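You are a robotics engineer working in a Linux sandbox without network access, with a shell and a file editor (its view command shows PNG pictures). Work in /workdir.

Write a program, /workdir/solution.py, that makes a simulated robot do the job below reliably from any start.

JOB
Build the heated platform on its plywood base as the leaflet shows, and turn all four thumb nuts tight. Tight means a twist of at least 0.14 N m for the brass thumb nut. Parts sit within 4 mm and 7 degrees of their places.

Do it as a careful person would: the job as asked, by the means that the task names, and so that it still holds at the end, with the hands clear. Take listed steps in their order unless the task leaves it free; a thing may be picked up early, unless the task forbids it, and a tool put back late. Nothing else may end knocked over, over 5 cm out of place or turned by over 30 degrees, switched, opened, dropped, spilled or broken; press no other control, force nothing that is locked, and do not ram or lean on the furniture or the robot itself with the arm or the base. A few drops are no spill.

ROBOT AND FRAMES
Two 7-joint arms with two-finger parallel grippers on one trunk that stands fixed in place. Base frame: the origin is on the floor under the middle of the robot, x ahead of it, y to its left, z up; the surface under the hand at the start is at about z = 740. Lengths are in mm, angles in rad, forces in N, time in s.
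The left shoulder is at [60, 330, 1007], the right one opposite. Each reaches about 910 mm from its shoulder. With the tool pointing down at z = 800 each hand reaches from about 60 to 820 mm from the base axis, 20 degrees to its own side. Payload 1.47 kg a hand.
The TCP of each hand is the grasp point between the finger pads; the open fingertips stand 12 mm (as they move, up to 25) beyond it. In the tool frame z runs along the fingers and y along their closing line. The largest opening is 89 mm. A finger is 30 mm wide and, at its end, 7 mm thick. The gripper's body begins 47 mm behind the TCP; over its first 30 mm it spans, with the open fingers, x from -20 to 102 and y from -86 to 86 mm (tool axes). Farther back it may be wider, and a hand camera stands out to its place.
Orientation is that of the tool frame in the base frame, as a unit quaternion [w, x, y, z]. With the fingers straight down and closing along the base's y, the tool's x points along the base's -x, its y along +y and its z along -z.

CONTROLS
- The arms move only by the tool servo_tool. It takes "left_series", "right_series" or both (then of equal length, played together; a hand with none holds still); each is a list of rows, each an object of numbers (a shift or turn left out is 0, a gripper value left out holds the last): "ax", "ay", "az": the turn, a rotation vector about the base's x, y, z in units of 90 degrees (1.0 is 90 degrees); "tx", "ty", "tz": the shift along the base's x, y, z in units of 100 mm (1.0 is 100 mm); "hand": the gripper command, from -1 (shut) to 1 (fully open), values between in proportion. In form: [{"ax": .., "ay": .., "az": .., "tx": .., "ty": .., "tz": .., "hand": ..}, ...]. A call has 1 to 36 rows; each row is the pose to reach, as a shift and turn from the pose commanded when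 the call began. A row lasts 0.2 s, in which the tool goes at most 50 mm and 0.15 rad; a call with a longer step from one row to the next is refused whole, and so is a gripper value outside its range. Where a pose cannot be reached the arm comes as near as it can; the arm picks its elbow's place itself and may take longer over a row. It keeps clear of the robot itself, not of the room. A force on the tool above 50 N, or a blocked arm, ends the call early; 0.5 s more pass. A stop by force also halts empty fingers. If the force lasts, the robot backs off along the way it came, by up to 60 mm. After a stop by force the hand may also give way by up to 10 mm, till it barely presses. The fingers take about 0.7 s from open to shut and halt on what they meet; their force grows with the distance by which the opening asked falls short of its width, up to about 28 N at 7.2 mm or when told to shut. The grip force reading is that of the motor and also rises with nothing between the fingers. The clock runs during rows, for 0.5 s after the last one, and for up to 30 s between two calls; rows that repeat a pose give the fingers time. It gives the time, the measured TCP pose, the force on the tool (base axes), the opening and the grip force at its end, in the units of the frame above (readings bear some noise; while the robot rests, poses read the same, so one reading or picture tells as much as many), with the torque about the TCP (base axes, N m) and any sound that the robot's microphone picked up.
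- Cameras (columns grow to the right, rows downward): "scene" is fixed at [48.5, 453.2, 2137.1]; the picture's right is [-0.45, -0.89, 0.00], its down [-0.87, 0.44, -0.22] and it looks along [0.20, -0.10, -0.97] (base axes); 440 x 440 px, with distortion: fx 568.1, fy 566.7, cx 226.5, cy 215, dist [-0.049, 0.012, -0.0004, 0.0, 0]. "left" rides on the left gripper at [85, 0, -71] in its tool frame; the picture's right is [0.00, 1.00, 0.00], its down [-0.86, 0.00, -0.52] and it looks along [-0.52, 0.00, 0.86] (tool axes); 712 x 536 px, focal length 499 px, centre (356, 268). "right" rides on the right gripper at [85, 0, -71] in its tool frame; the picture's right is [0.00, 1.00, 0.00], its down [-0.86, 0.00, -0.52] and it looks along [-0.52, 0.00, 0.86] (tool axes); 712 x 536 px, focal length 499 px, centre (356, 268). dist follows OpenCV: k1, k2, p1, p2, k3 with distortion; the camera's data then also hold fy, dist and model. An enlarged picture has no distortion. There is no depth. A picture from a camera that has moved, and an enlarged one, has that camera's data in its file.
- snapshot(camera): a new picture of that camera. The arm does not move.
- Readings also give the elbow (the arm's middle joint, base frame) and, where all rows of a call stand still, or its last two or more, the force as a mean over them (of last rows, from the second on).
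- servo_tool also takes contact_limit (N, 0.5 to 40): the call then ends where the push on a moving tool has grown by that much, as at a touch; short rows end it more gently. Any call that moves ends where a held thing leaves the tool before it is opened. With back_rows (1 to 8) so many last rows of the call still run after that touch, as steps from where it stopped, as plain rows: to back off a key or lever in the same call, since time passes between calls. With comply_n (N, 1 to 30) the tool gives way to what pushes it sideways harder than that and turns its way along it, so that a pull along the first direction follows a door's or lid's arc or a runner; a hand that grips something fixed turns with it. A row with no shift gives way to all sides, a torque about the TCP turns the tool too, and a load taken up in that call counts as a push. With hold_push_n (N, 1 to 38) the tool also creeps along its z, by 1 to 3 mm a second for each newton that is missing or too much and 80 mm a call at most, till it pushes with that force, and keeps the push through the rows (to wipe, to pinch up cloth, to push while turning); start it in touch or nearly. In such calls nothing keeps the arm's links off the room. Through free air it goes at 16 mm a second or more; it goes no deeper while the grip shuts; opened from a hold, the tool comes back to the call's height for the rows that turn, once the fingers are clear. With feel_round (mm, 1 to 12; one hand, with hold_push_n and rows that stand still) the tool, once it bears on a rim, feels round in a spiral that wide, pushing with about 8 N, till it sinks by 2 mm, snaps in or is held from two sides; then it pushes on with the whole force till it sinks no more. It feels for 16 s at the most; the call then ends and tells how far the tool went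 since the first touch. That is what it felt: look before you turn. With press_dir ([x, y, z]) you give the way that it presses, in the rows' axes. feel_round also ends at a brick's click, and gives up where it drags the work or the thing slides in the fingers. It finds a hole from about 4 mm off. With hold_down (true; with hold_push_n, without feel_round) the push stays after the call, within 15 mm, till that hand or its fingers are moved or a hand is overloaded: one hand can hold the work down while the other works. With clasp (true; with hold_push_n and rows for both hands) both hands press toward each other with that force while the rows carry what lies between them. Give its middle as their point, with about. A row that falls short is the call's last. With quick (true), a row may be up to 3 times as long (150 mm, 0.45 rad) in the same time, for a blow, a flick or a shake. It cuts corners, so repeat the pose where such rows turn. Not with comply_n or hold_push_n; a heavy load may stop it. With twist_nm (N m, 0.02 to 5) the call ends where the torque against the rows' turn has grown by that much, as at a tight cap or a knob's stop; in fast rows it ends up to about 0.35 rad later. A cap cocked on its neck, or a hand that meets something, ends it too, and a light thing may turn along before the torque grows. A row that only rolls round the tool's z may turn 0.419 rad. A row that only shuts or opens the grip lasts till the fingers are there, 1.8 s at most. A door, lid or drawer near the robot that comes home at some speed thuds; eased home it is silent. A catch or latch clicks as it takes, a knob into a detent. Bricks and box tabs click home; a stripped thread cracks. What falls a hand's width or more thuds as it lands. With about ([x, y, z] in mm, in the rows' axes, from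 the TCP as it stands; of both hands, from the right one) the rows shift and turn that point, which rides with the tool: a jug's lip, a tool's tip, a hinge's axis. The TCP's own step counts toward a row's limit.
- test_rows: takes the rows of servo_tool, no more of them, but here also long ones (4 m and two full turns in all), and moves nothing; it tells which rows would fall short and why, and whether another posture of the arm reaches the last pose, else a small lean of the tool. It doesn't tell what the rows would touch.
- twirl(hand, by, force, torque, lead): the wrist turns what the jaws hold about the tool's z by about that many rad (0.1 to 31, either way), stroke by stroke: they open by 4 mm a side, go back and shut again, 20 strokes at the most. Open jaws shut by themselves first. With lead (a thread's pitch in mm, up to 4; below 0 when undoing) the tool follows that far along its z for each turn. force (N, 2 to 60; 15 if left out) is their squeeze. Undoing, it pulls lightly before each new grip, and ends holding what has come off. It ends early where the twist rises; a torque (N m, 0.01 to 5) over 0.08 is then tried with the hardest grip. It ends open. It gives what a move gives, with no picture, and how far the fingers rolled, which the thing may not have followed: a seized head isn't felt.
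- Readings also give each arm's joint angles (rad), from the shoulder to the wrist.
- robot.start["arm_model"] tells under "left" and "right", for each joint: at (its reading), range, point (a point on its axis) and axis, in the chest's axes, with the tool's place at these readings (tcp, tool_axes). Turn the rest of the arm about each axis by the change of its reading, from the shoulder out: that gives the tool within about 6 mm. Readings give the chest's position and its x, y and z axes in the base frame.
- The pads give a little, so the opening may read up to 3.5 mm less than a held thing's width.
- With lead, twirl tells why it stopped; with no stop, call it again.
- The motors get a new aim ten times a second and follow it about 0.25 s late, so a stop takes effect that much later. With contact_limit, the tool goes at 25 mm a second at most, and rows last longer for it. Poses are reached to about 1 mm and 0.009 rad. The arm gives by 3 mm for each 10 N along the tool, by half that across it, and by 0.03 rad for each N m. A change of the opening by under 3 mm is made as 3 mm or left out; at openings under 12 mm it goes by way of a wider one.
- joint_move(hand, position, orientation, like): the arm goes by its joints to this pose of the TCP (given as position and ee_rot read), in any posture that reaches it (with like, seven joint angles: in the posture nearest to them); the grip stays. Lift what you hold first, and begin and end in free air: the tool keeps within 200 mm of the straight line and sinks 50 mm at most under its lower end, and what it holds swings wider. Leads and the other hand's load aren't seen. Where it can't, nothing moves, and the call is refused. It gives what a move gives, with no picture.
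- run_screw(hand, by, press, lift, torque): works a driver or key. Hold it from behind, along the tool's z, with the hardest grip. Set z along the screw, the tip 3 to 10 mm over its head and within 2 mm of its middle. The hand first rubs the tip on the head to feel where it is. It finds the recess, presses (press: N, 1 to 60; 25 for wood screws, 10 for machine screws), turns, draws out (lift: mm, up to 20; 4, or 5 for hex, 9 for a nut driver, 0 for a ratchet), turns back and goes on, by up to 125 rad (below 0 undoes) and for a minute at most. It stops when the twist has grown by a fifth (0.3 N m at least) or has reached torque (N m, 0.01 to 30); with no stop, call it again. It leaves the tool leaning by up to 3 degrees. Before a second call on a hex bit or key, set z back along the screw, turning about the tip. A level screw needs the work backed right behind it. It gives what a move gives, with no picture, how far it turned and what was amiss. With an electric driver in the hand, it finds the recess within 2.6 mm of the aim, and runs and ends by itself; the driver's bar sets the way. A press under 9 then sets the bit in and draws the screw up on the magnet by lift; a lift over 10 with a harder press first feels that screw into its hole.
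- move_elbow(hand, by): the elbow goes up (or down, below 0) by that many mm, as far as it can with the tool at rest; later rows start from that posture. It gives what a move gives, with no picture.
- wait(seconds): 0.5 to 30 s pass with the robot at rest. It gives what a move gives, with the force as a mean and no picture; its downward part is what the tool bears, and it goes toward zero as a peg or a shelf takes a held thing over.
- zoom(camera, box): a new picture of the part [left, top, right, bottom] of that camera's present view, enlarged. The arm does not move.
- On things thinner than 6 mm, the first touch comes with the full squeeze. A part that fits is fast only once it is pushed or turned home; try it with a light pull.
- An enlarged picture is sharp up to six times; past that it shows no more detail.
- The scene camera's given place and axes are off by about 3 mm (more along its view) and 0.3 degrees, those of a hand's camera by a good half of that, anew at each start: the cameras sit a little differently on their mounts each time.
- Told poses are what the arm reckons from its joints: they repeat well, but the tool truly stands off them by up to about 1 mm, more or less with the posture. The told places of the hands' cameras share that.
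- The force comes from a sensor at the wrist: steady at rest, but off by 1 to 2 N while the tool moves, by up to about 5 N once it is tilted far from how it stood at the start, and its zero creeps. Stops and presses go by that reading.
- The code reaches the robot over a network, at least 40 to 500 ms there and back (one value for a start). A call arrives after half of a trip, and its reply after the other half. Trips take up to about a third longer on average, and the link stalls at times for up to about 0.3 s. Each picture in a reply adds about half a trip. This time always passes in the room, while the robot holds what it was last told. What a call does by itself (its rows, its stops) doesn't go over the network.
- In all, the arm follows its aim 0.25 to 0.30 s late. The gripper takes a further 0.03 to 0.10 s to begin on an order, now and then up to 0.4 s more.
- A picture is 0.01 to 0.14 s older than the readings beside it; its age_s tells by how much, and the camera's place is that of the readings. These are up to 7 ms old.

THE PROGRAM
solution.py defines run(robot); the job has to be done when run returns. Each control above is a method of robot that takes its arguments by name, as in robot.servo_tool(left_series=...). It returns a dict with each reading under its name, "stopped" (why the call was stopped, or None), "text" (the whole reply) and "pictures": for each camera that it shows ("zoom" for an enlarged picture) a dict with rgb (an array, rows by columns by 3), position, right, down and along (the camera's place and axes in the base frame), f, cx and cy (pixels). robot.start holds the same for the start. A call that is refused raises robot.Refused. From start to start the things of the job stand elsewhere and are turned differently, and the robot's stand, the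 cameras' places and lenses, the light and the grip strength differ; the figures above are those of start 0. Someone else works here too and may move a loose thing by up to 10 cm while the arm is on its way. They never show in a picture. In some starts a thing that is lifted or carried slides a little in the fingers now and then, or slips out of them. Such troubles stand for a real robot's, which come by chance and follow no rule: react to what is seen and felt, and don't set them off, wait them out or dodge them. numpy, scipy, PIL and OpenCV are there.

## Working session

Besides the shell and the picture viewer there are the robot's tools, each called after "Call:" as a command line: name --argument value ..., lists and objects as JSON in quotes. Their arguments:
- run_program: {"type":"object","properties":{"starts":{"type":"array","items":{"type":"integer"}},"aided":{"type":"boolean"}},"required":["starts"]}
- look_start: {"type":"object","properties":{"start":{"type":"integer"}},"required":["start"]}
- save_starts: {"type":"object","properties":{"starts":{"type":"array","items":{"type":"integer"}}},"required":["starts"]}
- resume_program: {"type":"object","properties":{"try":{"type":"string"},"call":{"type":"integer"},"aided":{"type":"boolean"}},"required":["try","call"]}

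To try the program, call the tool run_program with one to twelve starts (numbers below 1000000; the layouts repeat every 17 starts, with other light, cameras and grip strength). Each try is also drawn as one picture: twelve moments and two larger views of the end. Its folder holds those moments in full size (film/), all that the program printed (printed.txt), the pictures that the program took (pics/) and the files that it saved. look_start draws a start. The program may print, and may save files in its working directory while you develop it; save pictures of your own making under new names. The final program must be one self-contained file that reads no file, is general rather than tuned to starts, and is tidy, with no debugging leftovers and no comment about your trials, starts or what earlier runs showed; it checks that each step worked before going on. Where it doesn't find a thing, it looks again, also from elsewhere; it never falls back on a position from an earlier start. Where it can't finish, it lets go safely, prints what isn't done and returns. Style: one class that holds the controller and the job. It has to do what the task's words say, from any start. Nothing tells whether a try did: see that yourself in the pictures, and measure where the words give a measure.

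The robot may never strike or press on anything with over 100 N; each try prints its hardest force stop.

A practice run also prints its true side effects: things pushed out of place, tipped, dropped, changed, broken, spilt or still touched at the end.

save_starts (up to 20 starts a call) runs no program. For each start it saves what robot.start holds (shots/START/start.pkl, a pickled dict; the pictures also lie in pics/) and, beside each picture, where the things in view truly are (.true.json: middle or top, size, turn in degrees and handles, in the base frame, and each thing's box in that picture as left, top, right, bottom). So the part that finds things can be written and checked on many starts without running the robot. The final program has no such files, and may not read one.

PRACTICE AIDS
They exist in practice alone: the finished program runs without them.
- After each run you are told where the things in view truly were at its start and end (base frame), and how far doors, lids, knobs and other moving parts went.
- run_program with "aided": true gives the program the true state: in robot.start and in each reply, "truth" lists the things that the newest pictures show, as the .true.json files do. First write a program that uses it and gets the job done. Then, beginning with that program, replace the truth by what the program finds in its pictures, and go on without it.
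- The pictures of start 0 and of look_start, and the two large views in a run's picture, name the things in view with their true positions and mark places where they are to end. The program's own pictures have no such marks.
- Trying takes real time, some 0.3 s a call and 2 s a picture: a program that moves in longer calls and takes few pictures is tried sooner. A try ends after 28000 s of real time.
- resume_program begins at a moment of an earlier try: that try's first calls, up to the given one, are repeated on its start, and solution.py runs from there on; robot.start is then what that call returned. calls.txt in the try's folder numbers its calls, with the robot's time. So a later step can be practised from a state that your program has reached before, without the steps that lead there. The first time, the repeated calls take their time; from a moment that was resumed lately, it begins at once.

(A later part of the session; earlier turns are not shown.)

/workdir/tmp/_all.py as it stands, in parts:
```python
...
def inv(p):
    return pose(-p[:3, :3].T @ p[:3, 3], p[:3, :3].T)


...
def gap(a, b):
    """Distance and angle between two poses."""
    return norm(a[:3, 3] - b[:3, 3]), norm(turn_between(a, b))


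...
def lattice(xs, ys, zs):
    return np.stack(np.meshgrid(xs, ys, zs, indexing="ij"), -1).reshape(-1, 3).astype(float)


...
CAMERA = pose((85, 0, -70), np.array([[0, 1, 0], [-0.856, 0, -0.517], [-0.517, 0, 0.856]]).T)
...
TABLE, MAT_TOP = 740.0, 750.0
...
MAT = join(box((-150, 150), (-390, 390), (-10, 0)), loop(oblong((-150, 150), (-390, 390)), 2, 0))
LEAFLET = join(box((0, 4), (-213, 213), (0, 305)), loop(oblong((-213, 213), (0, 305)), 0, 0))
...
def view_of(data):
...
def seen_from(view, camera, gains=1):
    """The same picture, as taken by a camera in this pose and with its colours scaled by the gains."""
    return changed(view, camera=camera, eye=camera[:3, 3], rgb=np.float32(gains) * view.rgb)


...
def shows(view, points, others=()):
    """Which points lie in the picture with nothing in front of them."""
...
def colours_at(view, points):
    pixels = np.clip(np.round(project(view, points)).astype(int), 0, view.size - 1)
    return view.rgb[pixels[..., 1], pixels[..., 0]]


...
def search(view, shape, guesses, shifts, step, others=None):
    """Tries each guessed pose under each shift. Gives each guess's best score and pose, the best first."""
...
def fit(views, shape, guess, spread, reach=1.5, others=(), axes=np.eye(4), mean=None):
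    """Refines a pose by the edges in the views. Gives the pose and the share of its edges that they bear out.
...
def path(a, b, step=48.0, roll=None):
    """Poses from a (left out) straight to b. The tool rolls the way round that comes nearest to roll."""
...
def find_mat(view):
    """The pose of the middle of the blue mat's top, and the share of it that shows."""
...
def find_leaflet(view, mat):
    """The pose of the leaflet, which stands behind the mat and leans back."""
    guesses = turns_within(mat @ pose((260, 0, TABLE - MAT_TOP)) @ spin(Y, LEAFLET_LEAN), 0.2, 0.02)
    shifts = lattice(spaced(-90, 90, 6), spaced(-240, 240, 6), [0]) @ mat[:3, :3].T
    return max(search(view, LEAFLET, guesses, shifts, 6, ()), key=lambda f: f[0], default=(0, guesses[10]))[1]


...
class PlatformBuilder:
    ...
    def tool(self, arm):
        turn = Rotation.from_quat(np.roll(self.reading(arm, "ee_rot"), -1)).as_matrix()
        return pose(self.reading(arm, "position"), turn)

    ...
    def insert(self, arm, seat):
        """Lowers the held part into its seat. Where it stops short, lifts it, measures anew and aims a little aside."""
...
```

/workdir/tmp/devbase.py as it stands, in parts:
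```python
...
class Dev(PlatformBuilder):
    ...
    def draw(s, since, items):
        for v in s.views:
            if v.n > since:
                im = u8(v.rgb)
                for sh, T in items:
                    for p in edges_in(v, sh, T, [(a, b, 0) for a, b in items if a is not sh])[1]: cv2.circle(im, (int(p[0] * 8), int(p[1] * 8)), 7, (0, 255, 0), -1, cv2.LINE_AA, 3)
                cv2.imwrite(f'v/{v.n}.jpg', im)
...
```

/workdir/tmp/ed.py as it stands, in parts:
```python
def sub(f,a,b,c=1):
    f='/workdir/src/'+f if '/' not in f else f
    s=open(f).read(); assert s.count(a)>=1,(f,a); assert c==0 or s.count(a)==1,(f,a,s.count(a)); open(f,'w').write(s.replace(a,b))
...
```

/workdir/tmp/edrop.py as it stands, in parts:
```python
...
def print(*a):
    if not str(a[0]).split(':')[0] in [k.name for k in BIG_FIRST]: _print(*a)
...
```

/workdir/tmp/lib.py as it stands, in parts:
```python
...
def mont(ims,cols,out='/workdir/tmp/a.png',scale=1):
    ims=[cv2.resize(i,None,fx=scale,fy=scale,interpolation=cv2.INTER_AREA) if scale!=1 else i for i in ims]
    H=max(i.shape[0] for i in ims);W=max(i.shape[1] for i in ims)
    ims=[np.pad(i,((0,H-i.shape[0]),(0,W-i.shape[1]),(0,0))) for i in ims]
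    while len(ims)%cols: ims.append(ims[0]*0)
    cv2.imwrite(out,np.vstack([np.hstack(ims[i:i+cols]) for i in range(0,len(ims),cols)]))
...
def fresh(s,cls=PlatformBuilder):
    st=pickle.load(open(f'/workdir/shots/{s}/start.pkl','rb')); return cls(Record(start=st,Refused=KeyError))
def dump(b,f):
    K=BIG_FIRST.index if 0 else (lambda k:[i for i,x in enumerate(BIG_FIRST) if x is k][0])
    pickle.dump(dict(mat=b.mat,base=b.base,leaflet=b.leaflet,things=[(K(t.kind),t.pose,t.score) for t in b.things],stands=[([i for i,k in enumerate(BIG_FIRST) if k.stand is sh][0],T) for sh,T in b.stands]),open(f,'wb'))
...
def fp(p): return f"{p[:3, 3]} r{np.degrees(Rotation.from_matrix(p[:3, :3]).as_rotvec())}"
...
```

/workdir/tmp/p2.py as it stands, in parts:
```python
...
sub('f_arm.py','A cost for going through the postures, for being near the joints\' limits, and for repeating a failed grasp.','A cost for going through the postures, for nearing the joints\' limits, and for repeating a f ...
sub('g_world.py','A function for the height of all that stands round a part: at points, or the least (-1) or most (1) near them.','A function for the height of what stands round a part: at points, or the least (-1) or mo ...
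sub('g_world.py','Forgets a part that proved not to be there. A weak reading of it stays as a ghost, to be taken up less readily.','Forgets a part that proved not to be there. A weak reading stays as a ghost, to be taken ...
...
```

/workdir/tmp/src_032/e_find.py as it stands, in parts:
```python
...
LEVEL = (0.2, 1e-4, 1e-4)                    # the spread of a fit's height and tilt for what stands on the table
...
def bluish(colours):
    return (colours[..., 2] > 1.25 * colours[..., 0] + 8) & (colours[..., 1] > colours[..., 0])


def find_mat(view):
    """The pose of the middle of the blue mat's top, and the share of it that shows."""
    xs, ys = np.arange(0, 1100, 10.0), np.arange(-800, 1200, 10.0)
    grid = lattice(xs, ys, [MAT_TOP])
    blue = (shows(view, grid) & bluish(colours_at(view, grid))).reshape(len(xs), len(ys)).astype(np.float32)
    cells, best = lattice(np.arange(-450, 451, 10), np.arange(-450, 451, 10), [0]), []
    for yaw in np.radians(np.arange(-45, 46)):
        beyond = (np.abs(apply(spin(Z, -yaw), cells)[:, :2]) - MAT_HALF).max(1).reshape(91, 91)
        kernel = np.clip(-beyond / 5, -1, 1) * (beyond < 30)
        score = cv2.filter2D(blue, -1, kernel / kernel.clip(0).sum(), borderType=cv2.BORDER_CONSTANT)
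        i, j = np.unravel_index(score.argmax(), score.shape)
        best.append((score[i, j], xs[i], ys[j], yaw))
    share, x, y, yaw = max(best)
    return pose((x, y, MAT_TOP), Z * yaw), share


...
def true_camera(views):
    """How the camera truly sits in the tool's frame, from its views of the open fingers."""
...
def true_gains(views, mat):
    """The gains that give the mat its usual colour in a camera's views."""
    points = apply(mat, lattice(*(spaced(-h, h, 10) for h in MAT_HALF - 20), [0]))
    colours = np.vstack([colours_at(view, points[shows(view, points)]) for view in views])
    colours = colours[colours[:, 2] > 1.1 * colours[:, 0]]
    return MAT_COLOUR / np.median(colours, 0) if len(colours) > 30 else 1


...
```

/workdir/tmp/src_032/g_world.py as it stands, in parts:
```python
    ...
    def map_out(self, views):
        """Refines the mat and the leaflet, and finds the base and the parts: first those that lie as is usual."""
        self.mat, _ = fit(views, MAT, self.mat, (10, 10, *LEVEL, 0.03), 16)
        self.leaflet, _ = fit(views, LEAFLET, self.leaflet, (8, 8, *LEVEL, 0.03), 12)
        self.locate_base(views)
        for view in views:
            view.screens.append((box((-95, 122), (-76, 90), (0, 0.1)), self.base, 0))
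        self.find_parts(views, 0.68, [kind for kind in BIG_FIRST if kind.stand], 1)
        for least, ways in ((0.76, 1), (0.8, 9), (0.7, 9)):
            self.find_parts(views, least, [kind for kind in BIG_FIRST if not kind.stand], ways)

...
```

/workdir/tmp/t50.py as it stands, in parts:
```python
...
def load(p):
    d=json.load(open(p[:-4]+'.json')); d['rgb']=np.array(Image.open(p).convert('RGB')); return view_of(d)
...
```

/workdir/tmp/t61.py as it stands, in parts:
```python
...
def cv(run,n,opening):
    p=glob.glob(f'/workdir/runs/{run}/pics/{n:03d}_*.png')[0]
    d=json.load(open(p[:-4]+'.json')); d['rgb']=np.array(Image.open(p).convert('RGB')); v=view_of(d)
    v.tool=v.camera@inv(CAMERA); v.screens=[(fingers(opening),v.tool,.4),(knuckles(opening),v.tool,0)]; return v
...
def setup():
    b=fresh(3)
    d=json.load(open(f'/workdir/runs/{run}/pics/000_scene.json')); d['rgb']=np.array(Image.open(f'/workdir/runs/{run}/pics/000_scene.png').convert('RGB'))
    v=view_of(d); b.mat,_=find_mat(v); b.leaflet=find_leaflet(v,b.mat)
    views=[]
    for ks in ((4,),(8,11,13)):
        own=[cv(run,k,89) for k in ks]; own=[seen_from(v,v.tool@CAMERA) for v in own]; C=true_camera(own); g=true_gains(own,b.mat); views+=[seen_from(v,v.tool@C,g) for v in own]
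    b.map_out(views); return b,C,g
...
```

View /workdir/tmp/a.png

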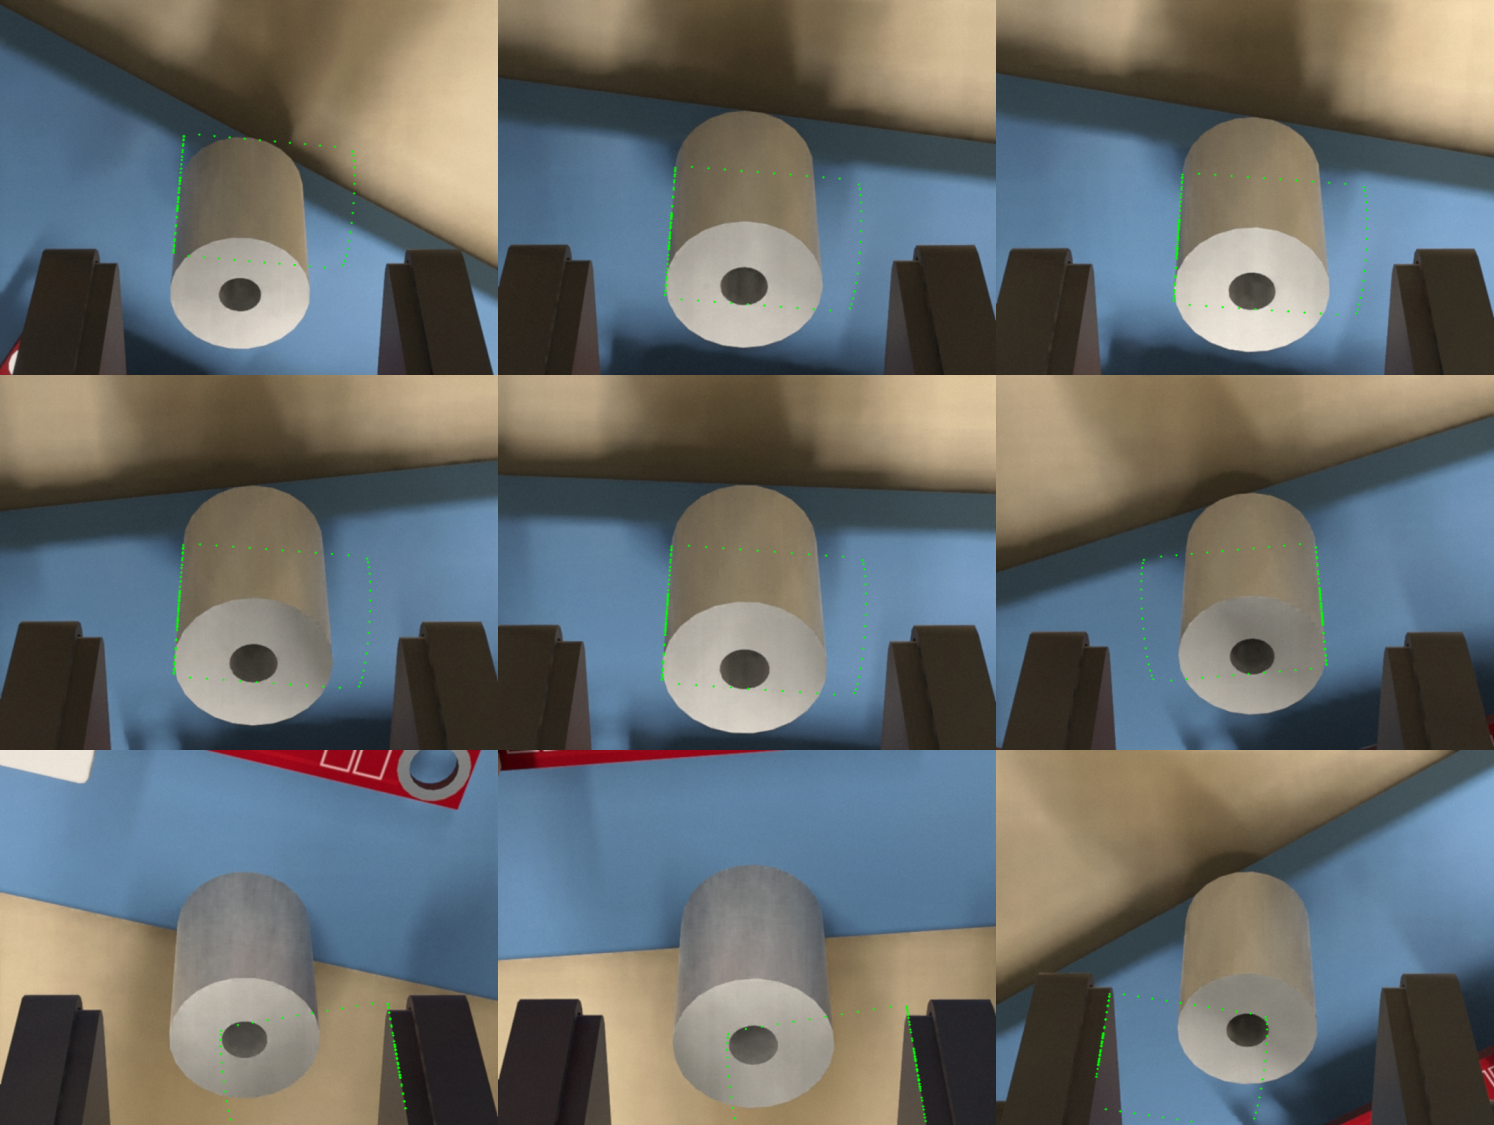

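```bash
cd /workdir && ls runs | tr '\n' ' ' | cut -c1-3000; echo; python3 - <<'EOF'
import json,glob
f=sorted(glob.glob('shots/105/pics/*scene.true.json'))[0]
for t in json.load(open(f))['things']: print(t if 'mat' in t['name'] else t['name'])
EOF
cat > tmp/t62.py <<'EOF'
from t61 import *
b=fresh(3)
d=json.load(open(f'/workdir/runs/{run}/pics/000_scene.json')); d['rgb']=np.array(Image.open(f'/workdir/runs/{run}/pics/000_scene.png').convert('RGB'))
v=view_of(d); m0,share=find_mat(v); print(fp(m0),share)
b,C,g=setup()
ims=[draw(v,[(MAT,m0)])]
for k in (4,8,11,13):
    v=cv(run,k,89); im=draw(v,[(MAT,m0)],col=(0,0,255)); ims.append(draw(v,[(MAT,b.mat)],im))
mont(ims,3,scale=0.7)
EOF
cd tmp && OMP_NUM_THREADS=1 timeout 500 python3 t62.py
```

```text
002_start1 003_start0 004_start0 005_start0 006_start0 006_start12 007_start12 008_start0 008_start1 008_start2 008_start3 008_start4 008_start5 009_start10 009_start11 009_start12 009_start13 009_start14 009_start15 009_start16 009_start6 009_start7 009_start8 009_start9 010_start0 010_start3 010_start4 010_start8 011_start12 011_start18 011_start22 011_start31 012_start31 013_start31 014_start28 014_start30 014_start33 014_start48 015_start35 015_start36 015_start41 015_start50 016_start35 016_start39 016_start40 016_start50 017_start17 017_start20 017_start25 017_start27 018_start55 018_start60 018_start63 018_start66 019_start67 019_start79 019_start81 019_start82 023_start105 023_start116 023_start131 023_start136 024_start205 024_start206 024_start209 024_start211 025_start210 025_start212 025_start214 025_start215 025_start216 025_start217 025_start218 025_start220 026_start216 027_start216 028_start216 029_start216 030_start216 031_start216 032_start221 032_start222 032_start224 032_start225 032_start226 032_start227 032_start228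 032_start230 032_start233 032_start235 032_start236 032_start237 033_start223 033_start229 033_start231 033_start232 033_start234 033_start333333 033_start4242 033_start500003 033_start64021 033_start712345 033_start877001 033_start90817 

platform wall
clamp bar
idler roller
platform wall
clamp bar
geared roller
nylon spacer
bearing block
nylon spacer
bearing block
nylon spacer
bearing block
nylon spacer
bearing block
platform heater
roller motor
[500. 370. 750.] r[0. 0. 0.] 0.609494
```

View /workdir/tmp/a.png

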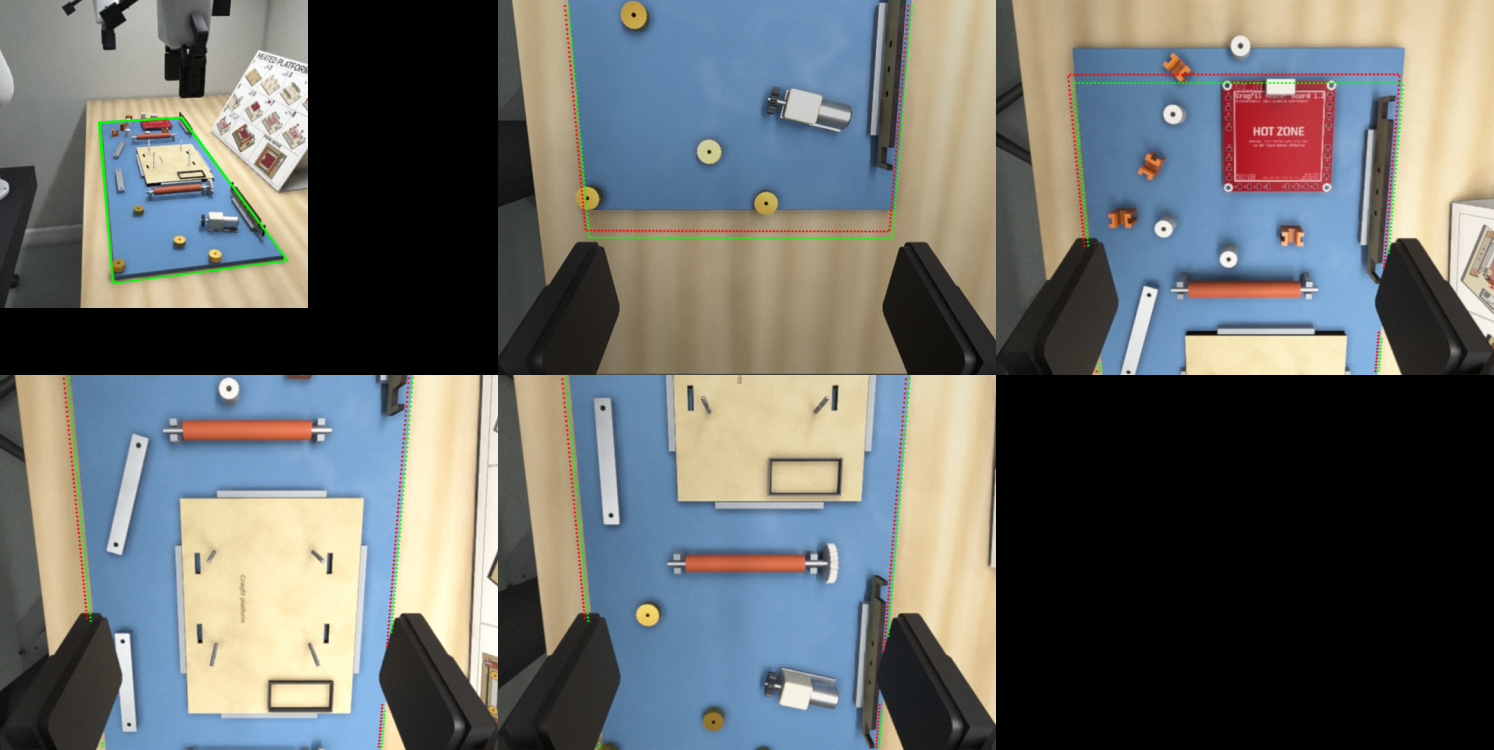

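```bash
cd /workdir && cat tmp/ed.py; python3 - <<'EOF'
import re
p='src/e_find.py'; s=open(p).read()
s=s.replace('''def find_mat(view):
    """The pose of the middle of the blue mat's top, and the share of it that shows."""
    xs, ys = np.arange(0, 1100, 10.0), np.arange(-800, 1200, 10.0)
    grid = lattice(xs, ys, [MAT_TOP])
    blue = (shows(view, grid) & bluish(colours_at(view, grid))).reshape(len(xs), len(ys)).astype(np.float32)
''','''def find_mat(*views):
    """The pose of the middle of the blue mat's top, and the share of it that shows."""
    xs, ys = np.arange(0, 1100, 10.0), np.arange(-800, 1200, 10.0)
    grid = lattice(xs, ys, [MAT_TOP])
    blue = np.any([shows(view, grid) & bluish(colours_at(view, grid)) for view in views], 0)
    blue = blue.reshape(len(xs), len(ys)).astype(np.float32)
''')
open(p,'w').write(s)
EOF
cat > tmp/t63.py <<'EOF'
"""old and new mat estimate on every recorded survey"""
from t61 import *
import re
def scene(run):
    p=f'/workdir/runs/{run}/pics/000_scene.png'; d=json.load(open(p[:-4]+'.json')); d['rgb']=np.array(Image.open(p).convert('RGB')); return view_of(d)
def sviews(run):
    v=scene(run); m0,share=find_mat(v)
    ps=[os.path.basename(p) for p in sorted(glob.glob(f'/workdir/runs/{run}/pics/*.png')) if not re.search('000_|scene',os.path.basename(p))][:4]
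    if [p[4:-4] for p in ps]!=['right','left','left','left']: return None
    ns=[int(p[:3]) for p in ps]; views=[]
    for ks in (ns[:1],ns[1:]):
        own=[cv(run,k,89) for k in ks]; own=[seen_from(v,v.tool@CAMERA) for v in own]; C=true_camera(own); g=true_gains(own,m0); views+=[seen_from(v,v.tool@C,g) for v in own]
    return v,m0,views
def f2(m): return '(%6.1f %6.1f %5.1f)'%(m[0,3],m[1,3],np.degrees(np.arctan2(m[1,0],m[0,0])))
if __name__=='__main__':
  for run in sorted(os.listdir('/workdir/runs')):
    if run<'010' or '026'<=run<'032': continue
    r=sviews(run)
    if not r: print(run,'skip'); continue
    v,m0,views=r
    old,so=fit(views, MAT, m0, (10, 10, *LEVEL, 0.03), 16)
    m1,s1=find_mat(*views); new,sn=fit(views, MAT, m1, (10, 10, *LEVEL, 0.03), 12)
    print(f'{run:16s} L{int(run.split("start")[1])%17:2d}',f2(m0),f2(old),'%.2f |'%so,f2(m1),'%.2f'%s1,f2(new),'%.2f'%sn,'DIFF' if gap(old,new)[0]>1 else '',flush=True)
EOF
cd tmp && OMP_NUM_THREADS=1 timeout 550 python3 t63.py
```

```text
def sub(f,a,b,c=1):
    f='/workdir/src/'+f if '/' not in f else f
    s=open(f).read(); assert s.count(a)>=1,(f,a); assert c==0 or s.count(a)==1,(f,a,s.count(a)); open(f,'w').write(s.replace(a,b))
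def between(f,a,b,new):
    f='/workdir/src/'+f if '/' not in f else f
    s=open(f).read(); i=s.index(a); j=s.index(b,i) if b else len(s); open(f,'w').write(s[:i]+new+s[j:])
010_start0       L 0 ( 410.0  290.0   0.0) ( 402.4  290.4   0.0) 0.83 | ( 410.0  290.0   0.0) 0.68 ( 402.3  290.3   0.1) 0.79 
010_start3       L 3 ( 500.0  390.0   0.0) ( 501.7  390.5   0.1) 0.96 | ( 500.0  390.0   0.0) 0.69 ( 501.7  390.5   0.1) 0.93 
010_start4       L 4 ( 450.0  280.0   0.0) ( 454.9  289.6  -0.1) 0.73 | ( 460.0  290.0   0.0) 0.69 ( 454.8  289.6  -0.1) 0.69 
010_start8       L 8 ( 500.0  190.0   0.0) ( 502.7  188.5  -0.0) 0.88 | ( 510.0  180.0   0.0) 0.69 ( 502.7  188.5  -0.0) 0.88 
011_start12      L12 ( 400.0  290.0   0.0) ( 402.2  290.5  -0.0) 0.68 | ( 410.0  290.0   0.0) 0.70 ( 402.1  290.5  -0.0) 0.67 
011_start18      L 1 ( 490.0  240.0   0.0) ( 504.2  237.5  -0.2) 0.58 | ( 500.0  240.0   0.0) 0.69 ( 503.9  237.4  -0.1) 0.50 
011_start22      L 5 ( 550.0  300.0   0.0) ( 551.9  290.8   0.0) 0.91 | ( 550.0  290.0   0.0) 0.70 ( 551.9  290.8   0.1) 0.90 
011_start31      L14 ( 560.0  350.0   0.0) ( 552.9  337.8  -0.1) 0.67 | ( 560.0  340.0   0.0) 0.70 ( 552.9  337.8  -0.1) 0.70 Traceback (most recent call last):
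  File "/workdir/tmp/t63.py", line 18, in <module>
    r=sviews(run)
  File "/workdir/tmp/t63.py", line 7, in sviews
    v=scene(run); m0,share=find_mat(v)
  File "/workdir/tmp/t63.py", line 5, in scene
    p=f'/workdir/runs/{run}/pics/000_scene.png'; d=json.load(open(p[:-4]+'.json')); d['rgb']=np.array(Image.open(p).convert('RGB')); return view_of(d)
                                                             ~~~~^^^^^^^^^^^^^^^^
FileNotFoundError: [Errno 2] No such file or directory: '/workdir/runs/012_start31/pics/000_scene.json'
```

```bash
cd /workdir/tmp && sed -i "s/if run<'010' or/if run<'014' or not os.path.exists(f'\/workdir\/runs\/{run}\/pics\/000_scene.json') or/" t63.py && OMP_NUM_THREADS=1 timeout 570 python3 t63.py
```

```text
014_start28      L11 ( 600.0  340.0   0.0) ( 601.9  339.9  -0.0) 0.75 | ( 600.0  340.0   0.0) 0.68 ( 601.8  340.0   0.0) 0.78 
014_start30      L13 ( 590.0  250.0   0.0) ( 602.5  240.1  -0.0) 0.83 | ( 600.0  240.0   0.0) 0.70 ( 602.4  240.1   0.0) 0.73 
014_start33      L16 ( 510.0  330.0   0.0) ( 504.1  339.7   0.0) 0.77 | ( 510.0  340.0   0.0) 0.69 ( 504.0  339.8   0.0) 0.74 
014_start48      L14 ( 550.0  340.0   0.0) ( 553.9  339.2   0.0) 0.59 | ( 560.0  340.0   0.0) 0.69 ( 554.1  339.2   0.0) 0.50 
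015_start35      L 1 ( 490.0  240.0   0.0) ( 502.4  239.7   0.1) 0.97 | ( 510.0  240.0   0.0) 0.69 ( 502.5  239.8   0.1) 0.91 
015_start36      L 2 ( 400.0  190.0   0.0) ( 401.3  189.4   0.0) 0.83 | ( 400.0  190.0   0.0) 0.68 ( 401.3  189.4   0.0) 0.80 
015_start41      L 7 ( 500.0  400.0   0.0) ( 502.8  391.0  -0.2) 0.69 | ( 500.0  390.0   0.0) 0.70 ( 502.9  391.1  -0.2) 0.68 
015_start50      L16 ( 500.0  350.0   0.0) ( 501.6  340.6   0.0) 0.88 | ( 500.0  340.0   0.0) 0.70 ( 501.6  340.6   0.0) 0.89 
016_start35      L 1 ( 490.0  240.0   0.0) ( 502.3  239.8   0.1) 0.90 | ( 510.0  240.0   0.0) 0.69 ( 502.5  239.8   0.1) 0.82 
016_start39      L 5 ( 550.0  300.0   0.0) ( 552.0  290.9   0.1) 0.83 | ( 550.0  290.0   0.0) 0.70 ( 552.0  290.9   0.1) 0.77 
016_start40      L 6 ( 490.0  180.0   0.0) ( 504.1  189.5  -0.1) 0.80 | ( 500.0  190.0   0.0) 0.69 ( 504.1  189.5  -0.0) 0.78 
016_start50      L16 ( 500.0  350.0   0.0) ( 501.9  339.0   0.1) 0.79 | ( 510.0  340.0   0.0) 0.70 ( 501.9  338.9   0.1) 0.77 
017_start17      L 0 ( 390.0  290.0   0.0) ( 401.7  288.9   0.0) 0.89 | ( 400.0  290.0   0.0) 0.69 ( 401.9  288.7   0.0) 0.73 
017_start20      L 3 ( 510.0  390.0   0.0) ( 501.2  389.8   0.2) 0.67 | ( 500.0  390.0   0.0) 0.69 ( 501.2  389.9   0.2) 0.64 
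017_start25      L 8 ( 500.0  190.0   0.0) ( 503.6  189.0   0.1) 0.62 | ( 510.0  190.0   0.0) 0.69 ( 503.6  189.0   0.1) 0.62 
017_start27      L10 ( 500.0  340.0   0.0) ( 503.2  339.5  -0.0) 0.75 | ( 510.0  340.0   0.0) 0.69 ( 503.0  339.6  -0.0) 0.74 
018_start55      L 4 ( 460.0  290.0   0.0) ( 453.0  288.5  -0.1) 0.85 | ( 460.0  280.0   0.0) 0.69 ( 452.9  288.5  -0.0) 0.75 
018_start60      L 9 ( 500.0  340.0   0.0) ( 502.1  340.6   0.0) 0.88 | ( 510.0  340.0   0.0) 0.69 ( 501.8  340.7   0.0) 0.68 
018_start63      L12 ( 400.0  290.0   0.0) ( 403.9  290.3  -0.0) 0.74 | ( 410.0  290.0   0.0) 0.69 ( 403.8  290.3   0.0) 0.72 
018_start66      L15 ( 450.0  230.0   0.0) ( 454.4  239.4  -0.1) 0.71 | ( 450.0  240.0   0.0) 0.69 ( 454.3  239.4  -0.1) 0.68 
019_start67      L16 ( 500.0  340.0   0.0) ( 502.7  340.7   0.0) 0.81 | ( 510.0  340.0   0.0) 0.69 ( 502.6  340.8  -0.0) 0.67 
019_start79      L11 ( 600.0  340.0   0.0) ( 604.6  339.2  -0.4) 0.67 | ( 600.0  340.0   0.0) 0.69 ( 604.6  339.1  -0.4) 0.67 
019_start81      L13 ( 610.0  240.0   0.0) ( 602.5  240.7   0.1) 0.87 | ( 600.0  240.0   0.0) 0.69 ( 602.4  240.7   0.1) 0.82 
019_start82      L14 ( 540.0  350.0   0.0) ( 551.8  339.2   0.2) 0.65 | ( 550.0  340.0   0.0) 0.70 ( 551.7  339.2   0.2) 0.65 
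023_start105     L 3 ( 480.0  400.0   0.0) ( 479.5  390.9   0.1) 0.28 | ( 500.0  390.0   0.0) 0.70 ( 503.0  388.7  -0.0) 0.61 DIFF
023_start116     L14 ( 560.0  330.0   0.0) ( 552.2  340.4  -0.0) 0.70 | ( 560.0  340.0   0.0) 0.69 ( 552.1  340.5  -0.0) 0.68 
023_start131     L12 ( 400.0  280.0   0.0) ( 402.6  291.0   0.0) 0.60 | ( 400.0  290.0   0.0) 0.69 ( 402.6  291.0  -0.0) 0.59 
023_start136     L 0 ( 400.0  280.0   0.0) ( 404.7  290.1  -0.1) 0.76 | ( 400.0  290.0   0.0) 0.68 ( 404.7  290.2  -0.1) 0.74 
024_start205     L 1 ( 500.0  230.0   0.0) ( 503.6  240.6  -0.0) 0.97 | ( 510.0  240.0   0.0) 0.68 ( 503.6  240.5  -0.0) 0.97 
024_start206     L 2 ( 390.0  200.0   0.0) ( 402.5  190.5   0.2) 0.86 | ( 400.0  190.0   0.0) 0.69 ( 402.5  190.5   0.2) 0.84 
024_start209     L 5 ( 550.0  300.0   0.0) ( 553.0  289.1  -0.2) 0.57 | ( 550.0  290.0   0.0) 0.70 ( 553.0  289.0  -0.2) 0.54 
024_start211     L 7 ( 500.0  390.0   0.0) ( 502.4  390.7   0.0) 0.97 | ( 500.0  390.0   0.0) 0.69 ( 502.4  390.7   0.0) 0.97 
025_start210     L 6 ( 500.0  190.0   0.0) ( 502.6  190.2   0.1) 0.96 | ( 500.0  190.0   0.0) 0.69 ( 502.6  190.4   0.1) 0.97 
025_start212     L 8 ( 500.0  190.0   0.0) ( 503.0  188.6  -0.1) 0.65 | ( 510.0  190.0   0.0) 0.69 ( 503.0  188.6  -0.1) 0.63 
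025_start214     L10 ( 500.0  340.0   0.0) ( 503.0  340.6   0.2) 0.72 | ( 510.0  340.0   0.0) 0.69 ( 503.0  340.6   0.2) 0.72 
025_start215     L11 ( 600.0  340.0   0.0) ( 603.4  339.5  -0.0) 0.92 | ( 600.0  340.0   0.0) 0.69 ( 603.0  339.7   0.0) 0.71 
025_start216     L12 ( 400.0  290.0   0.0) ( 404.4  288.9   0.0) 0.81 | ( 410.0  290.0   0.0) 0.70 ( 404.3  288.9   0.0) 0.80 
025_start217     L13 ( 600.0  250.0   0.0) ( 603.1  240.5  -0.2) 0.55 | ( 600.0  240.0   0.0) 0.69 ( 603.1  240.5  -0.2) 0.54 
025_start218     L14 ( 540.0  350.0   0.0) ( 552.3  339.9  -0.0) 0.85 | ( 560.0  340.0   0.0) 0.70 ( 552.3  339.9  -0.0) 0.89 
025_start220     L16 ( 500.0  340.0   0.0) ( 504.4  339.9   0.0) 0.68 | ( 510.0  340.0   0.0) 0.69 ( 504.3  339.9   0.1) 0.59 
032_start221     L 0 ( 400.0  280.0   0.0) ( 402.1  290.1  -0.1) 0.83 | ( 400.0  290.0   0.0) 0.69 ( 402.0  290.0  -0.1) 0.81 
032_start222     L 1 ( 490.0  230.0   0.0) ( 503.5  238.3  -0.1) 0.73 | ( 510.0  230.0   0.0) 0.68 ( 503.5  238.3  -0.1) 0.72 
032_start224     L 3 ( 490.0  400.0   0.0) ( 502.5  390.9   0.1) 0.65 | ( 500.0  390.0   0.0) 0.68 ( 502.6  390.9   0.1) 0.65 
032_start225     L 4 ( 460.0  290.0   0.0) ( 454.1  290.5  -0.1) 0.81 | ( 460.0  290.0   0.0) 0.68 ( 454.0  290.5  -0.1) 0.75 
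032_start226     L 5 ( 550.0  300.0   0.0) ( 553.4  289.4  -0.1) 0.92 | ( 560.0  280.0   0.0) 0.69 ( 553.4  289.3  -0.1) 0.88 
032_start227     L 6 ( 500.0  190.0   0.0) ( 503.2  188.9  -0.0) 0.87 | ( 500.0  190.0   0.0) 0.69 ( 503.2  189.0  -0.0) 0.87 
032_start228     L 7 ( 490.0  390.0   0.0) ( 502.4  390.3   0.0) 0.89 | ( 500.0  390.0   0.0) 0.69 ( 502.4  390.3   0.0) 0.87 
032_start230     L 9 ( 490.0  330.0   0.0) ( 501.2  339.8   0.2) 0.65 | ( 500.0  340.0   0.0) 0.68 ( 501.2  339.8   0.2) 0.64 
032_start233     L12 ( 400.0  290.0   0.0) ( 402.5  288.6  -0.1) 0.83 | ( 410.0  290.0   0.0) 0.70 ( 402.4  288.6  -0.1) 0.82 
032_start235     L14 ( 550.0  310.0   0.0) ( 553.1  310.1  -0.1) 0.61 | ( 560.0  340.0   0.0) 0.70 ( 553.1  338.4  -0.1) 0.71 DIFF
032_start236     L15 ( 440.0  240.0   0.0) ( 454.2  240.5  -0.1) 0.65 | ( 450.0  240.0   0.0) 0.69 ( 454.2  240.5  -0.1) 0.65 
032_start237     L16 ( 500.0  340.0   0.0) ( 502.8  341.7   0.1) 0.72 | ( 510.0  340.0   0.0) 0.69 ( 502.6  341.7   0.1) 0.63 
033_start223     L 2 ( 400.0  180.0   0.0) ( 403.6  189.6  -0.2) 0.73 | ( 410.0  190.0   0.0) 0.69 ( 403.6  189.6  -0.2) 0.71 
033_start229     L 8 ( 500.0  190.0   0.0) ( 502.6  189.6   0.1) 0.85 | ( 510.0  190.0   0.0) 0.69 ( 502.7  189.6   0.1) 0.84 
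033_start231     L10 ( 510.0  340.0   0.0) ( 503.4  341.1   0.2) 0.62 | ( 510.0  350.0   0.0) 0.69 ( 503.5  341.1   0.2) 0.64 
033_start232     L11 ( 600.0  330.0   0.0) ( 604.5  339.6  -0.3) 0.62 | ( 600.0  340.0   0.0) 0.69 ( 604.5  340.2  -0.3) 0.63 
033_start234     L13 ( 610.0  230.0   0.0) ( 602.5  240.8  -0.0) 0.94 | ( 600.0  240.0   0.0) 0.68 ( 602.3  240.8   0.0) 0.76 
033_start333333  L14 ( 540.0  350.0   0.0) ( 553.4  340.4  -0.2) 0.57 | ( 560.0  350.0   0.0) 0.69 ( 553.4  340.4  -0.2) 0.56 
033_start4242    L 9 ( 500.0  330.0   0.0) ( 503.9  339.1   0.1) 0.56 | ( 510.0  340.0   0.0) 0.69 ( 503.9  339.1   0.1) 0.56 
033_start500003  L16 ( 490.0  340.0   0.0) ( 502.8  340.4  -0.1) 0.61 | ( 500.0  340.0   0.0) 0.69 ( 502.8  340.4  -0.1) 0.61 
033_start64021   L16 ( 490.0  340.0   0.0) ( 503.4  340.0  -0.1) 0.78 | ( 510.0  340.0   0.0) 0.69 ( 503.4  340.0  -0.1) 0.76 
033_start712345  L11 ( 590.0  340.0   0.0) ( 603.5  341.7  -0.0) 0.73 | ( 600.0  340.0   0.0) 0.68 ( 603.4  341.7   0.0) 0.66 
033_start877001  L 5 ( 550.0  280.0   0.0) ( 553.2  289.6  -0.0) 0.82 | ( 560.0  290.0   0.0) 0.68 ( 553.0  289.6   0.0) 0.69 
033_start90817   L 3 ( 500.0  370.0   0.0) ( 503.4  362.6  -0.1) 0.43 | ( 500.0  400.0   0.0) 0.69 ( 503.3  391.0  -0.0) 0.55 DIFF
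```

```bash
cd /workdir && python3 - <<'EOF'
import sys; sys.path.insert(0,'tmp')
from ed import *
sub('g_world.py','''        self.mat, _ = fit(views, MAT, self.mat, (10, 10, *LEVEL, 0.03), 16)
''','''        mat, share = find_mat(*views)
        self.mat, _ = fit(views, MAT, mat if share > 0.5 else self.mat, (10, 10, *LEVEL, 0.03), 16)
''')
EOF
cat > tmp/t64.py <<'EOF'
"""leaflet estimate on every recorded survey"""
from t63 import *
runs=[r for r in sorted(os.listdir('/workdir/runs')) if not(r<'010' or '026'<=r<'032') and os.path.exists(f'/workdir/runs/{r}/pics/000_scene.json')]
runs.sort(key=lambda r:int(r.split('start')[1])%17)
if __name__=='__main__':
  for run in runs:
    r=sviews(run)
    if not r: continue
    v,m0,views=r
    m1,s1=find_mat(*views); mat,sn=fit(views, MAT, m1, (10, 10, *LEVEL, 0.03), 16)
    l0=find_leaflet(v,m0); l1,s=fit(views, LEAFLET, l0, (8, 8, *LEVEL, 0.03), 12)
    pickle.dump((m0,mat,l0,l1,[(w.camera,np.float32(w.rgb[...].mean((0,1)))) for w in views]),open(f'/workdir/tmp/lf_{run}.pkl','wb'))
    print(f'{run:16s} L{int(run.split("start")[1])%17:2d}','mat err',f2(inv(mat)@m0),'rough',f2(inv(mat)@l0),'fine',f2(inv(mat)@l1),'%.2f'%s,flush=True)
EOF
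cd tmp && OMP_NUM_THREADS=1 timeout 570 python3 t64.py
```

```text
010_start0       L 0 mat err (   7.6   -0.4  -0.0) rough ( 243.6  -12.5  -2.3) fine ( 241.4  -13.5  -1.5) 0.41
017_start17      L 0 mat err ( -11.7    1.2  -0.0) rough ( 218.3   -5.0  -4.6) fine ( 224.4   -4.1  -3.5) 0.96
023_start136     L 0 mat err (  -4.7  -10.2   0.1) rough ( 243.3    8.4  -4.5) fine ( 237.1    3.5  -4.0) 0.80
032_start221     L 0 mat err (  -2.1  -10.1   0.1) rough ( 227.9   -3.9  -4.5) fine ( 228.4   -4.5  -3.7) 0.97
011_start18      L 1 mat err ( -14.2    2.4   0.2) rough ( 191.6   57.1   0.2) fine ( 202.8   58.1   0.6) 0.94
015_start35      L 1 mat err ( -12.4    0.3  -0.1) rough ( 199.7   66.0   1.1) fine ( 202.1   62.1   0.4) 0.95
016_start35      L 1 mat err ( -12.3    0.2  -0.1) rough ( 199.7   66.0   1.1) fine ( 202.1   62.8   0.4) 0.97
024_start205     L 1 mat err (  -3.6  -10.6   0.0) rough ( 214.3   73.5   0.0) fine ( 213.8   72.9   0.4) 0.91
032_start222     L 1 mat err ( -13.5   -8.4   0.1) rough ( 204.4   58.1   2.4) fine ( 204.2   58.2   1.0) 0.92
015_start36      L 2 mat err (  -1.3    0.6  -0.0) rough ( 222.6 -101.5  -0.0) fine ( 221.2 -106.1   0.2) 0.57
024_start206     L 2 mat err ( -12.5    9.5  -0.2) rough ( 223.2  -93.1   3.3) fine ( 222.5 -100.7   3.5) 0.43
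033_start223     L 2 mat err (  -3.5   -9.6   0.2) rough ( 214.8 -110.9   1.3) fine ( 217.1 -109.9   1.8) 0.86
010_start3       L 3 mat err (  -1.7   -0.5  -0.1) rough ( 246.3   29.2   3.4) fine ( 241.1   29.3   4.8) 0.98
017_start20      L 3 mat err (   8.8    0.2  -0.2) rough ( 250.9   29.5   4.4) fine ( 252.0   26.0   4.5) 0.28
023_start105     L 3 mat err ( -22.9   11.2   0.0) rough ( 237.1   35.3   4.6) fine ( 239.0   35.1   5.1) 0.92
032_start224     L 3 mat err ( -12.5    9.1  -0.1) rough ( 229.5   32.7   4.5) fine ( 231.0   31.1   4.9) 0.97
033_start90817   L 3 mat err (  -3.3  -20.9   0.1) rough ( 238.6   51.4   4.7) fine ( 238.5   47.4   4.8) 0.91
010_start4       L 4 mat err (  -4.9   -9.6   0.1) rough ( 231.2  -75.2   1.3) fine ( 233.9  -76.8   2.0) 0.94
018_start55      L 4 mat err (   7.0    1.5   0.1) rough ( 243.1  -76.2   2.3) fine ( 242.8  -73.1   2.0) 0.93
032_start225     L 4 mat err (   5.9   -0.5   0.1) rough ( 253.9  -48.2   3.5) fine ( 250.0  -55.2   4.6) 0.37
011_start22      L 5 mat err (  -1.9    9.2  -0.0) rough ( 222.1   57.0   3.4) fine ( 224.7   54.3   3.8) 0.95
016_start39      L 5 mat err (  -2.0    9.1  -0.1) rough ( 228.1   50.7   4.5) fine ( 228.3   46.8   3.9) 0.98
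024_start209     L 5 mat err (  -3.0   10.9   0.2) rough ( 226.9   53.7   4.8) fine ( 227.3   53.6   4.4) 0.96
032_start226     L 5 mat err (  -3.5   10.6   0.1) rough ( 238.5   59.0   4.7) fine ( 236.7   55.7   4.0) 0.92
033_start877001  L 5 mat err (  -3.3   -9.6   0.0) rough ( 220.7   50.5   2.3) fine ( 225.6   49.2   3.9) 0.97
016_start40      L 6 mat err ( -14.2   -9.5   0.0) rough ( 191.8    8.6   0.0) fine ( 188.6   15.7   3.5) 0.18
025_start210     L 6 mat err (  -2.6   -0.2  -0.1) rough ( 209.4   11.5   1.1) fine ( 208.9   10.4   1.0) 0.84
032_start227     L 6 mat err (  -3.3    1.1   0.0) rough ( 232.7   43.2   2.3) fine ( 231.6   47.7   2.1) 0.23
015_start41      L 7 mat err (  -2.8   12.3   0.2) rough ( 221.3  -28.8   2.5) fine ( 221.7  -31.1   2.0) 0.77
024_start211     L 7 mat err (  -2.4   -0.7  -0.0) rough ( 221.5  -42.9   2.2) fine ( 223.0  -40.7   1.9) 0.93
032_start228     L 7 mat err ( -12.4   -0.3  -0.0) rough ( 217.5  -30.5  -0.0) fine ( 222.8  -32.8   1.8) 0.90
010_start8       L 8 mat err (  -2.7    1.5   0.0) rough ( 233.3 -100.4   1.2) fine ( 232.8 -101.7   1.6) 0.95
017_start25      L 8 mat err (  -3.6    1.0  -0.1) rough ( 232.3 -101.3   2.2) fine ( 233.0 -104.5   2.5) 0.86
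025_start212     L 8 mat err (  -3.0    1.4   0.1) rough ( 233.3 -100.1   3.6) fine ( 233.4 -101.4   2.6) 0.88
033_start229     L 8 mat err (  -2.6    0.4  -0.1) rough ( 221.3  -89.9   1.1) fine ( 224.1  -92.4   1.9) 0.81
018_start60      L 9 mat err (  -2.1   -0.6  -0.0) rough ( 239.9  -42.6  -1.2) fine ( 234.8  -26.8  -2.5) 0.87
032_start230     L 9 mat err ( -11.2   -9.8  -0.2) rough ( 236.6  -52.7  -2.5) fine ( 232.4  -56.6  -2.7) 0.93
033_start4242    L 9 mat err (  -4.0   -9.2  -0.1) rough ( 220.0  -75.4  -2.3) fine ( 220.9  -75.2  -2.6) 0.89
017_start27      L10 mat err (  -3.3    0.5   0.0) rough ( 226.8 -107.4   0.0) fine ( 226.4 -103.2  -0.7) 0.48
025_start214     L10 mat err (  -3.0   -0.6  -0.2) rough ( 226.7 -109.2  -0.2) fine ( 228.2 -104.1   0.5) 0.76
033_start231     L10 mat err (   6.6   -1.1  -0.2) rough ( 224.1 -104.0   2.1) fine ( 221.1 -103.8   1.4) 0.57
014_start28      L11 mat err (  -1.9    0.1   0.0) rough ( 222.1   18.1  -5.7) fine ( 225.3   17.1  -5.3) 0.94
019_start79      L11 mat err (  -4.6    0.8   0.4) rough ( 225.3   14.3  -4.2) fine ( 227.2   13.4  -5.1) 0.87
025_start215     L11 mat err (  -3.4    0.5   0.0) rough ( 214.6   12.6  -3.4) fine ( 219.9   16.6  -3.0) 0.39
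033_start232     L11 mat err (  -4.5   -9.9   0.3) rough ( 237.3   33.4  -4.3) fine ( 236.9   23.1  -5.0) 0.80
033_start712345  L11 mat err ( -13.5   -1.7   0.0) rough ( 216.5    4.3  -4.6) fine ( 225.6   16.9  -5.4) 0.95
011_start12      L12 mat err (  -2.2   -0.5   0.0) rough ( 215.8  -66.4   3.5) fine ( 215.9  -68.5   3.8) 0.78
018_start63      L12 mat err (  -3.9   -0.3   0.0) rough ( 226.1  -78.2   2.3) fine ( 224.3  -80.6   2.3) 0.53
023_start131     L12 mat err (  -2.6  -11.0  -0.0) rough ( 221.4  -77.0   4.6) fine ( 218.1  -72.5   4.1) 0.58
025_start216     L12 mat err (  -4.4    1.1  -0.0) rough ( 213.6  -64.9   3.4) fine ( 215.8  -67.4   3.7) 0.94
032_start233     L12 mat err (  -2.5    1.4   0.1) rough ( 233.6  -46.4   5.8) fine ( 230.2  -43.0   7.1) 0.28
014_start30      L13 mat err ( -12.5    9.9   0.0) rough ( 229.5  -14.0   1.2) fine ( 230.1  -12.8   1.0) 0.96
019_start81      L13 mat err (   7.5   -0.7  -0.1) rough ( 231.4  -19.2   1.0) fine ( 233.1  -15.3   0.9) 0.87
025_start217     L13 mat err (  -3.1    9.5   0.2) rough ( 233.0  -13.7   1.3) fine ( 233.4  -14.5   1.0) 0.93
033_start234     L13 mat err (   7.5  -10.8   0.0) rough ( 267.5    1.2   3.4) fine ( 264.3   -2.6   2.0) 0.32
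011_start31      L14 mat err (   7.0   12.2   0.1) rough ( 237.0   12.7   8.1) fine ( 236.0    6.1   8.4) 0.90
014_start48      L14 mat err (  -3.9    0.8  -0.0) rough ( 238.1    6.8   8.0) fine ( 234.7    5.0   8.0) 0.86
019_start82      L14 mat err ( -11.7   10.9  -0.2) rough ( 236.3   10.1   7.9) fine ( 235.0    2.9   8.1) 0.95
023_start116     L14 mat err (   7.8  -10.4   0.0) rough ( 237.8    1.6   8.0) fine ( 235.6    4.7   8.4) 0.93
025_start218     L14 mat err ( -12.3   10.2   0.0) rough ( 235.7    4.3   9.2) fine ( 234.5    4.2   8.9) 0.78
032_start235     L14 mat err (  -3.1  -28.4   0.1) rough ( 244.8   38.1   9.3) fine ( 240.9   27.4   8.6) 0.88
033_start333333  L14 mat err ( -13.4    9.5   0.2) rough ( 234.6    4.3   8.2) fine ( 234.4    5.3   7.9) 0.88
018_start66      L15 mat err (  -4.4   -9.4   0.1) rough ( 231.7  -51.0  -5.6) fine ( 230.7  -51.7  -4.6) 0.42
032_start236     L15 mat err ( -14.2   -0.5   0.1) rough ( 215.9  -60.0  -6.8) fine ( 223.9  -62.8  -5.7) 0.94
014_start33      L16 mat err (   5.9   -9.8  -0.0) rough ( 229.9    2.1   8.0) fine ( 229.5    4.5   7.8) 0.88
015_start50      L16 mat err (  -1.7    9.5  -0.0) rough ( 246.3    9.4   6.8) fine ( 238.8    6.4   7.2) 0.96
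016_start50      L16 mat err (  -1.9   11.0  -0.1) rough ( 246.1   10.7   6.8) fine ( 237.5    5.7   5.0) 0.35
019_start67      L16 mat err (  -2.7   -0.7  -0.0) rough ( 233.3    5.2   6.9) fine ( 233.7    2.2   6.1) 0.46
025_start220     L16 mat err (  -4.5    0.1  -0.0) rough ( 231.5    5.9   6.8) fine ( 231.6    3.3   7.3) 0.91
032_start237     L16 mat err (  -2.8   -1.7  -0.1) rough ( 245.2   10.0   5.7) fine ( 239.6    6.9   4.6) 0.40
033_start500003  L16 mat err ( -12.8   -0.4   0.1) rough ( 235.2   11.9   8.1) fine ( 237.4    8.5   7.7) 0.89
033_start64021   L16 mat err ( -13.4    0.0   0.1) rough ( 216.6   12.3   9.2) fine ( 214.5    9.7   8.6) 0.31
```

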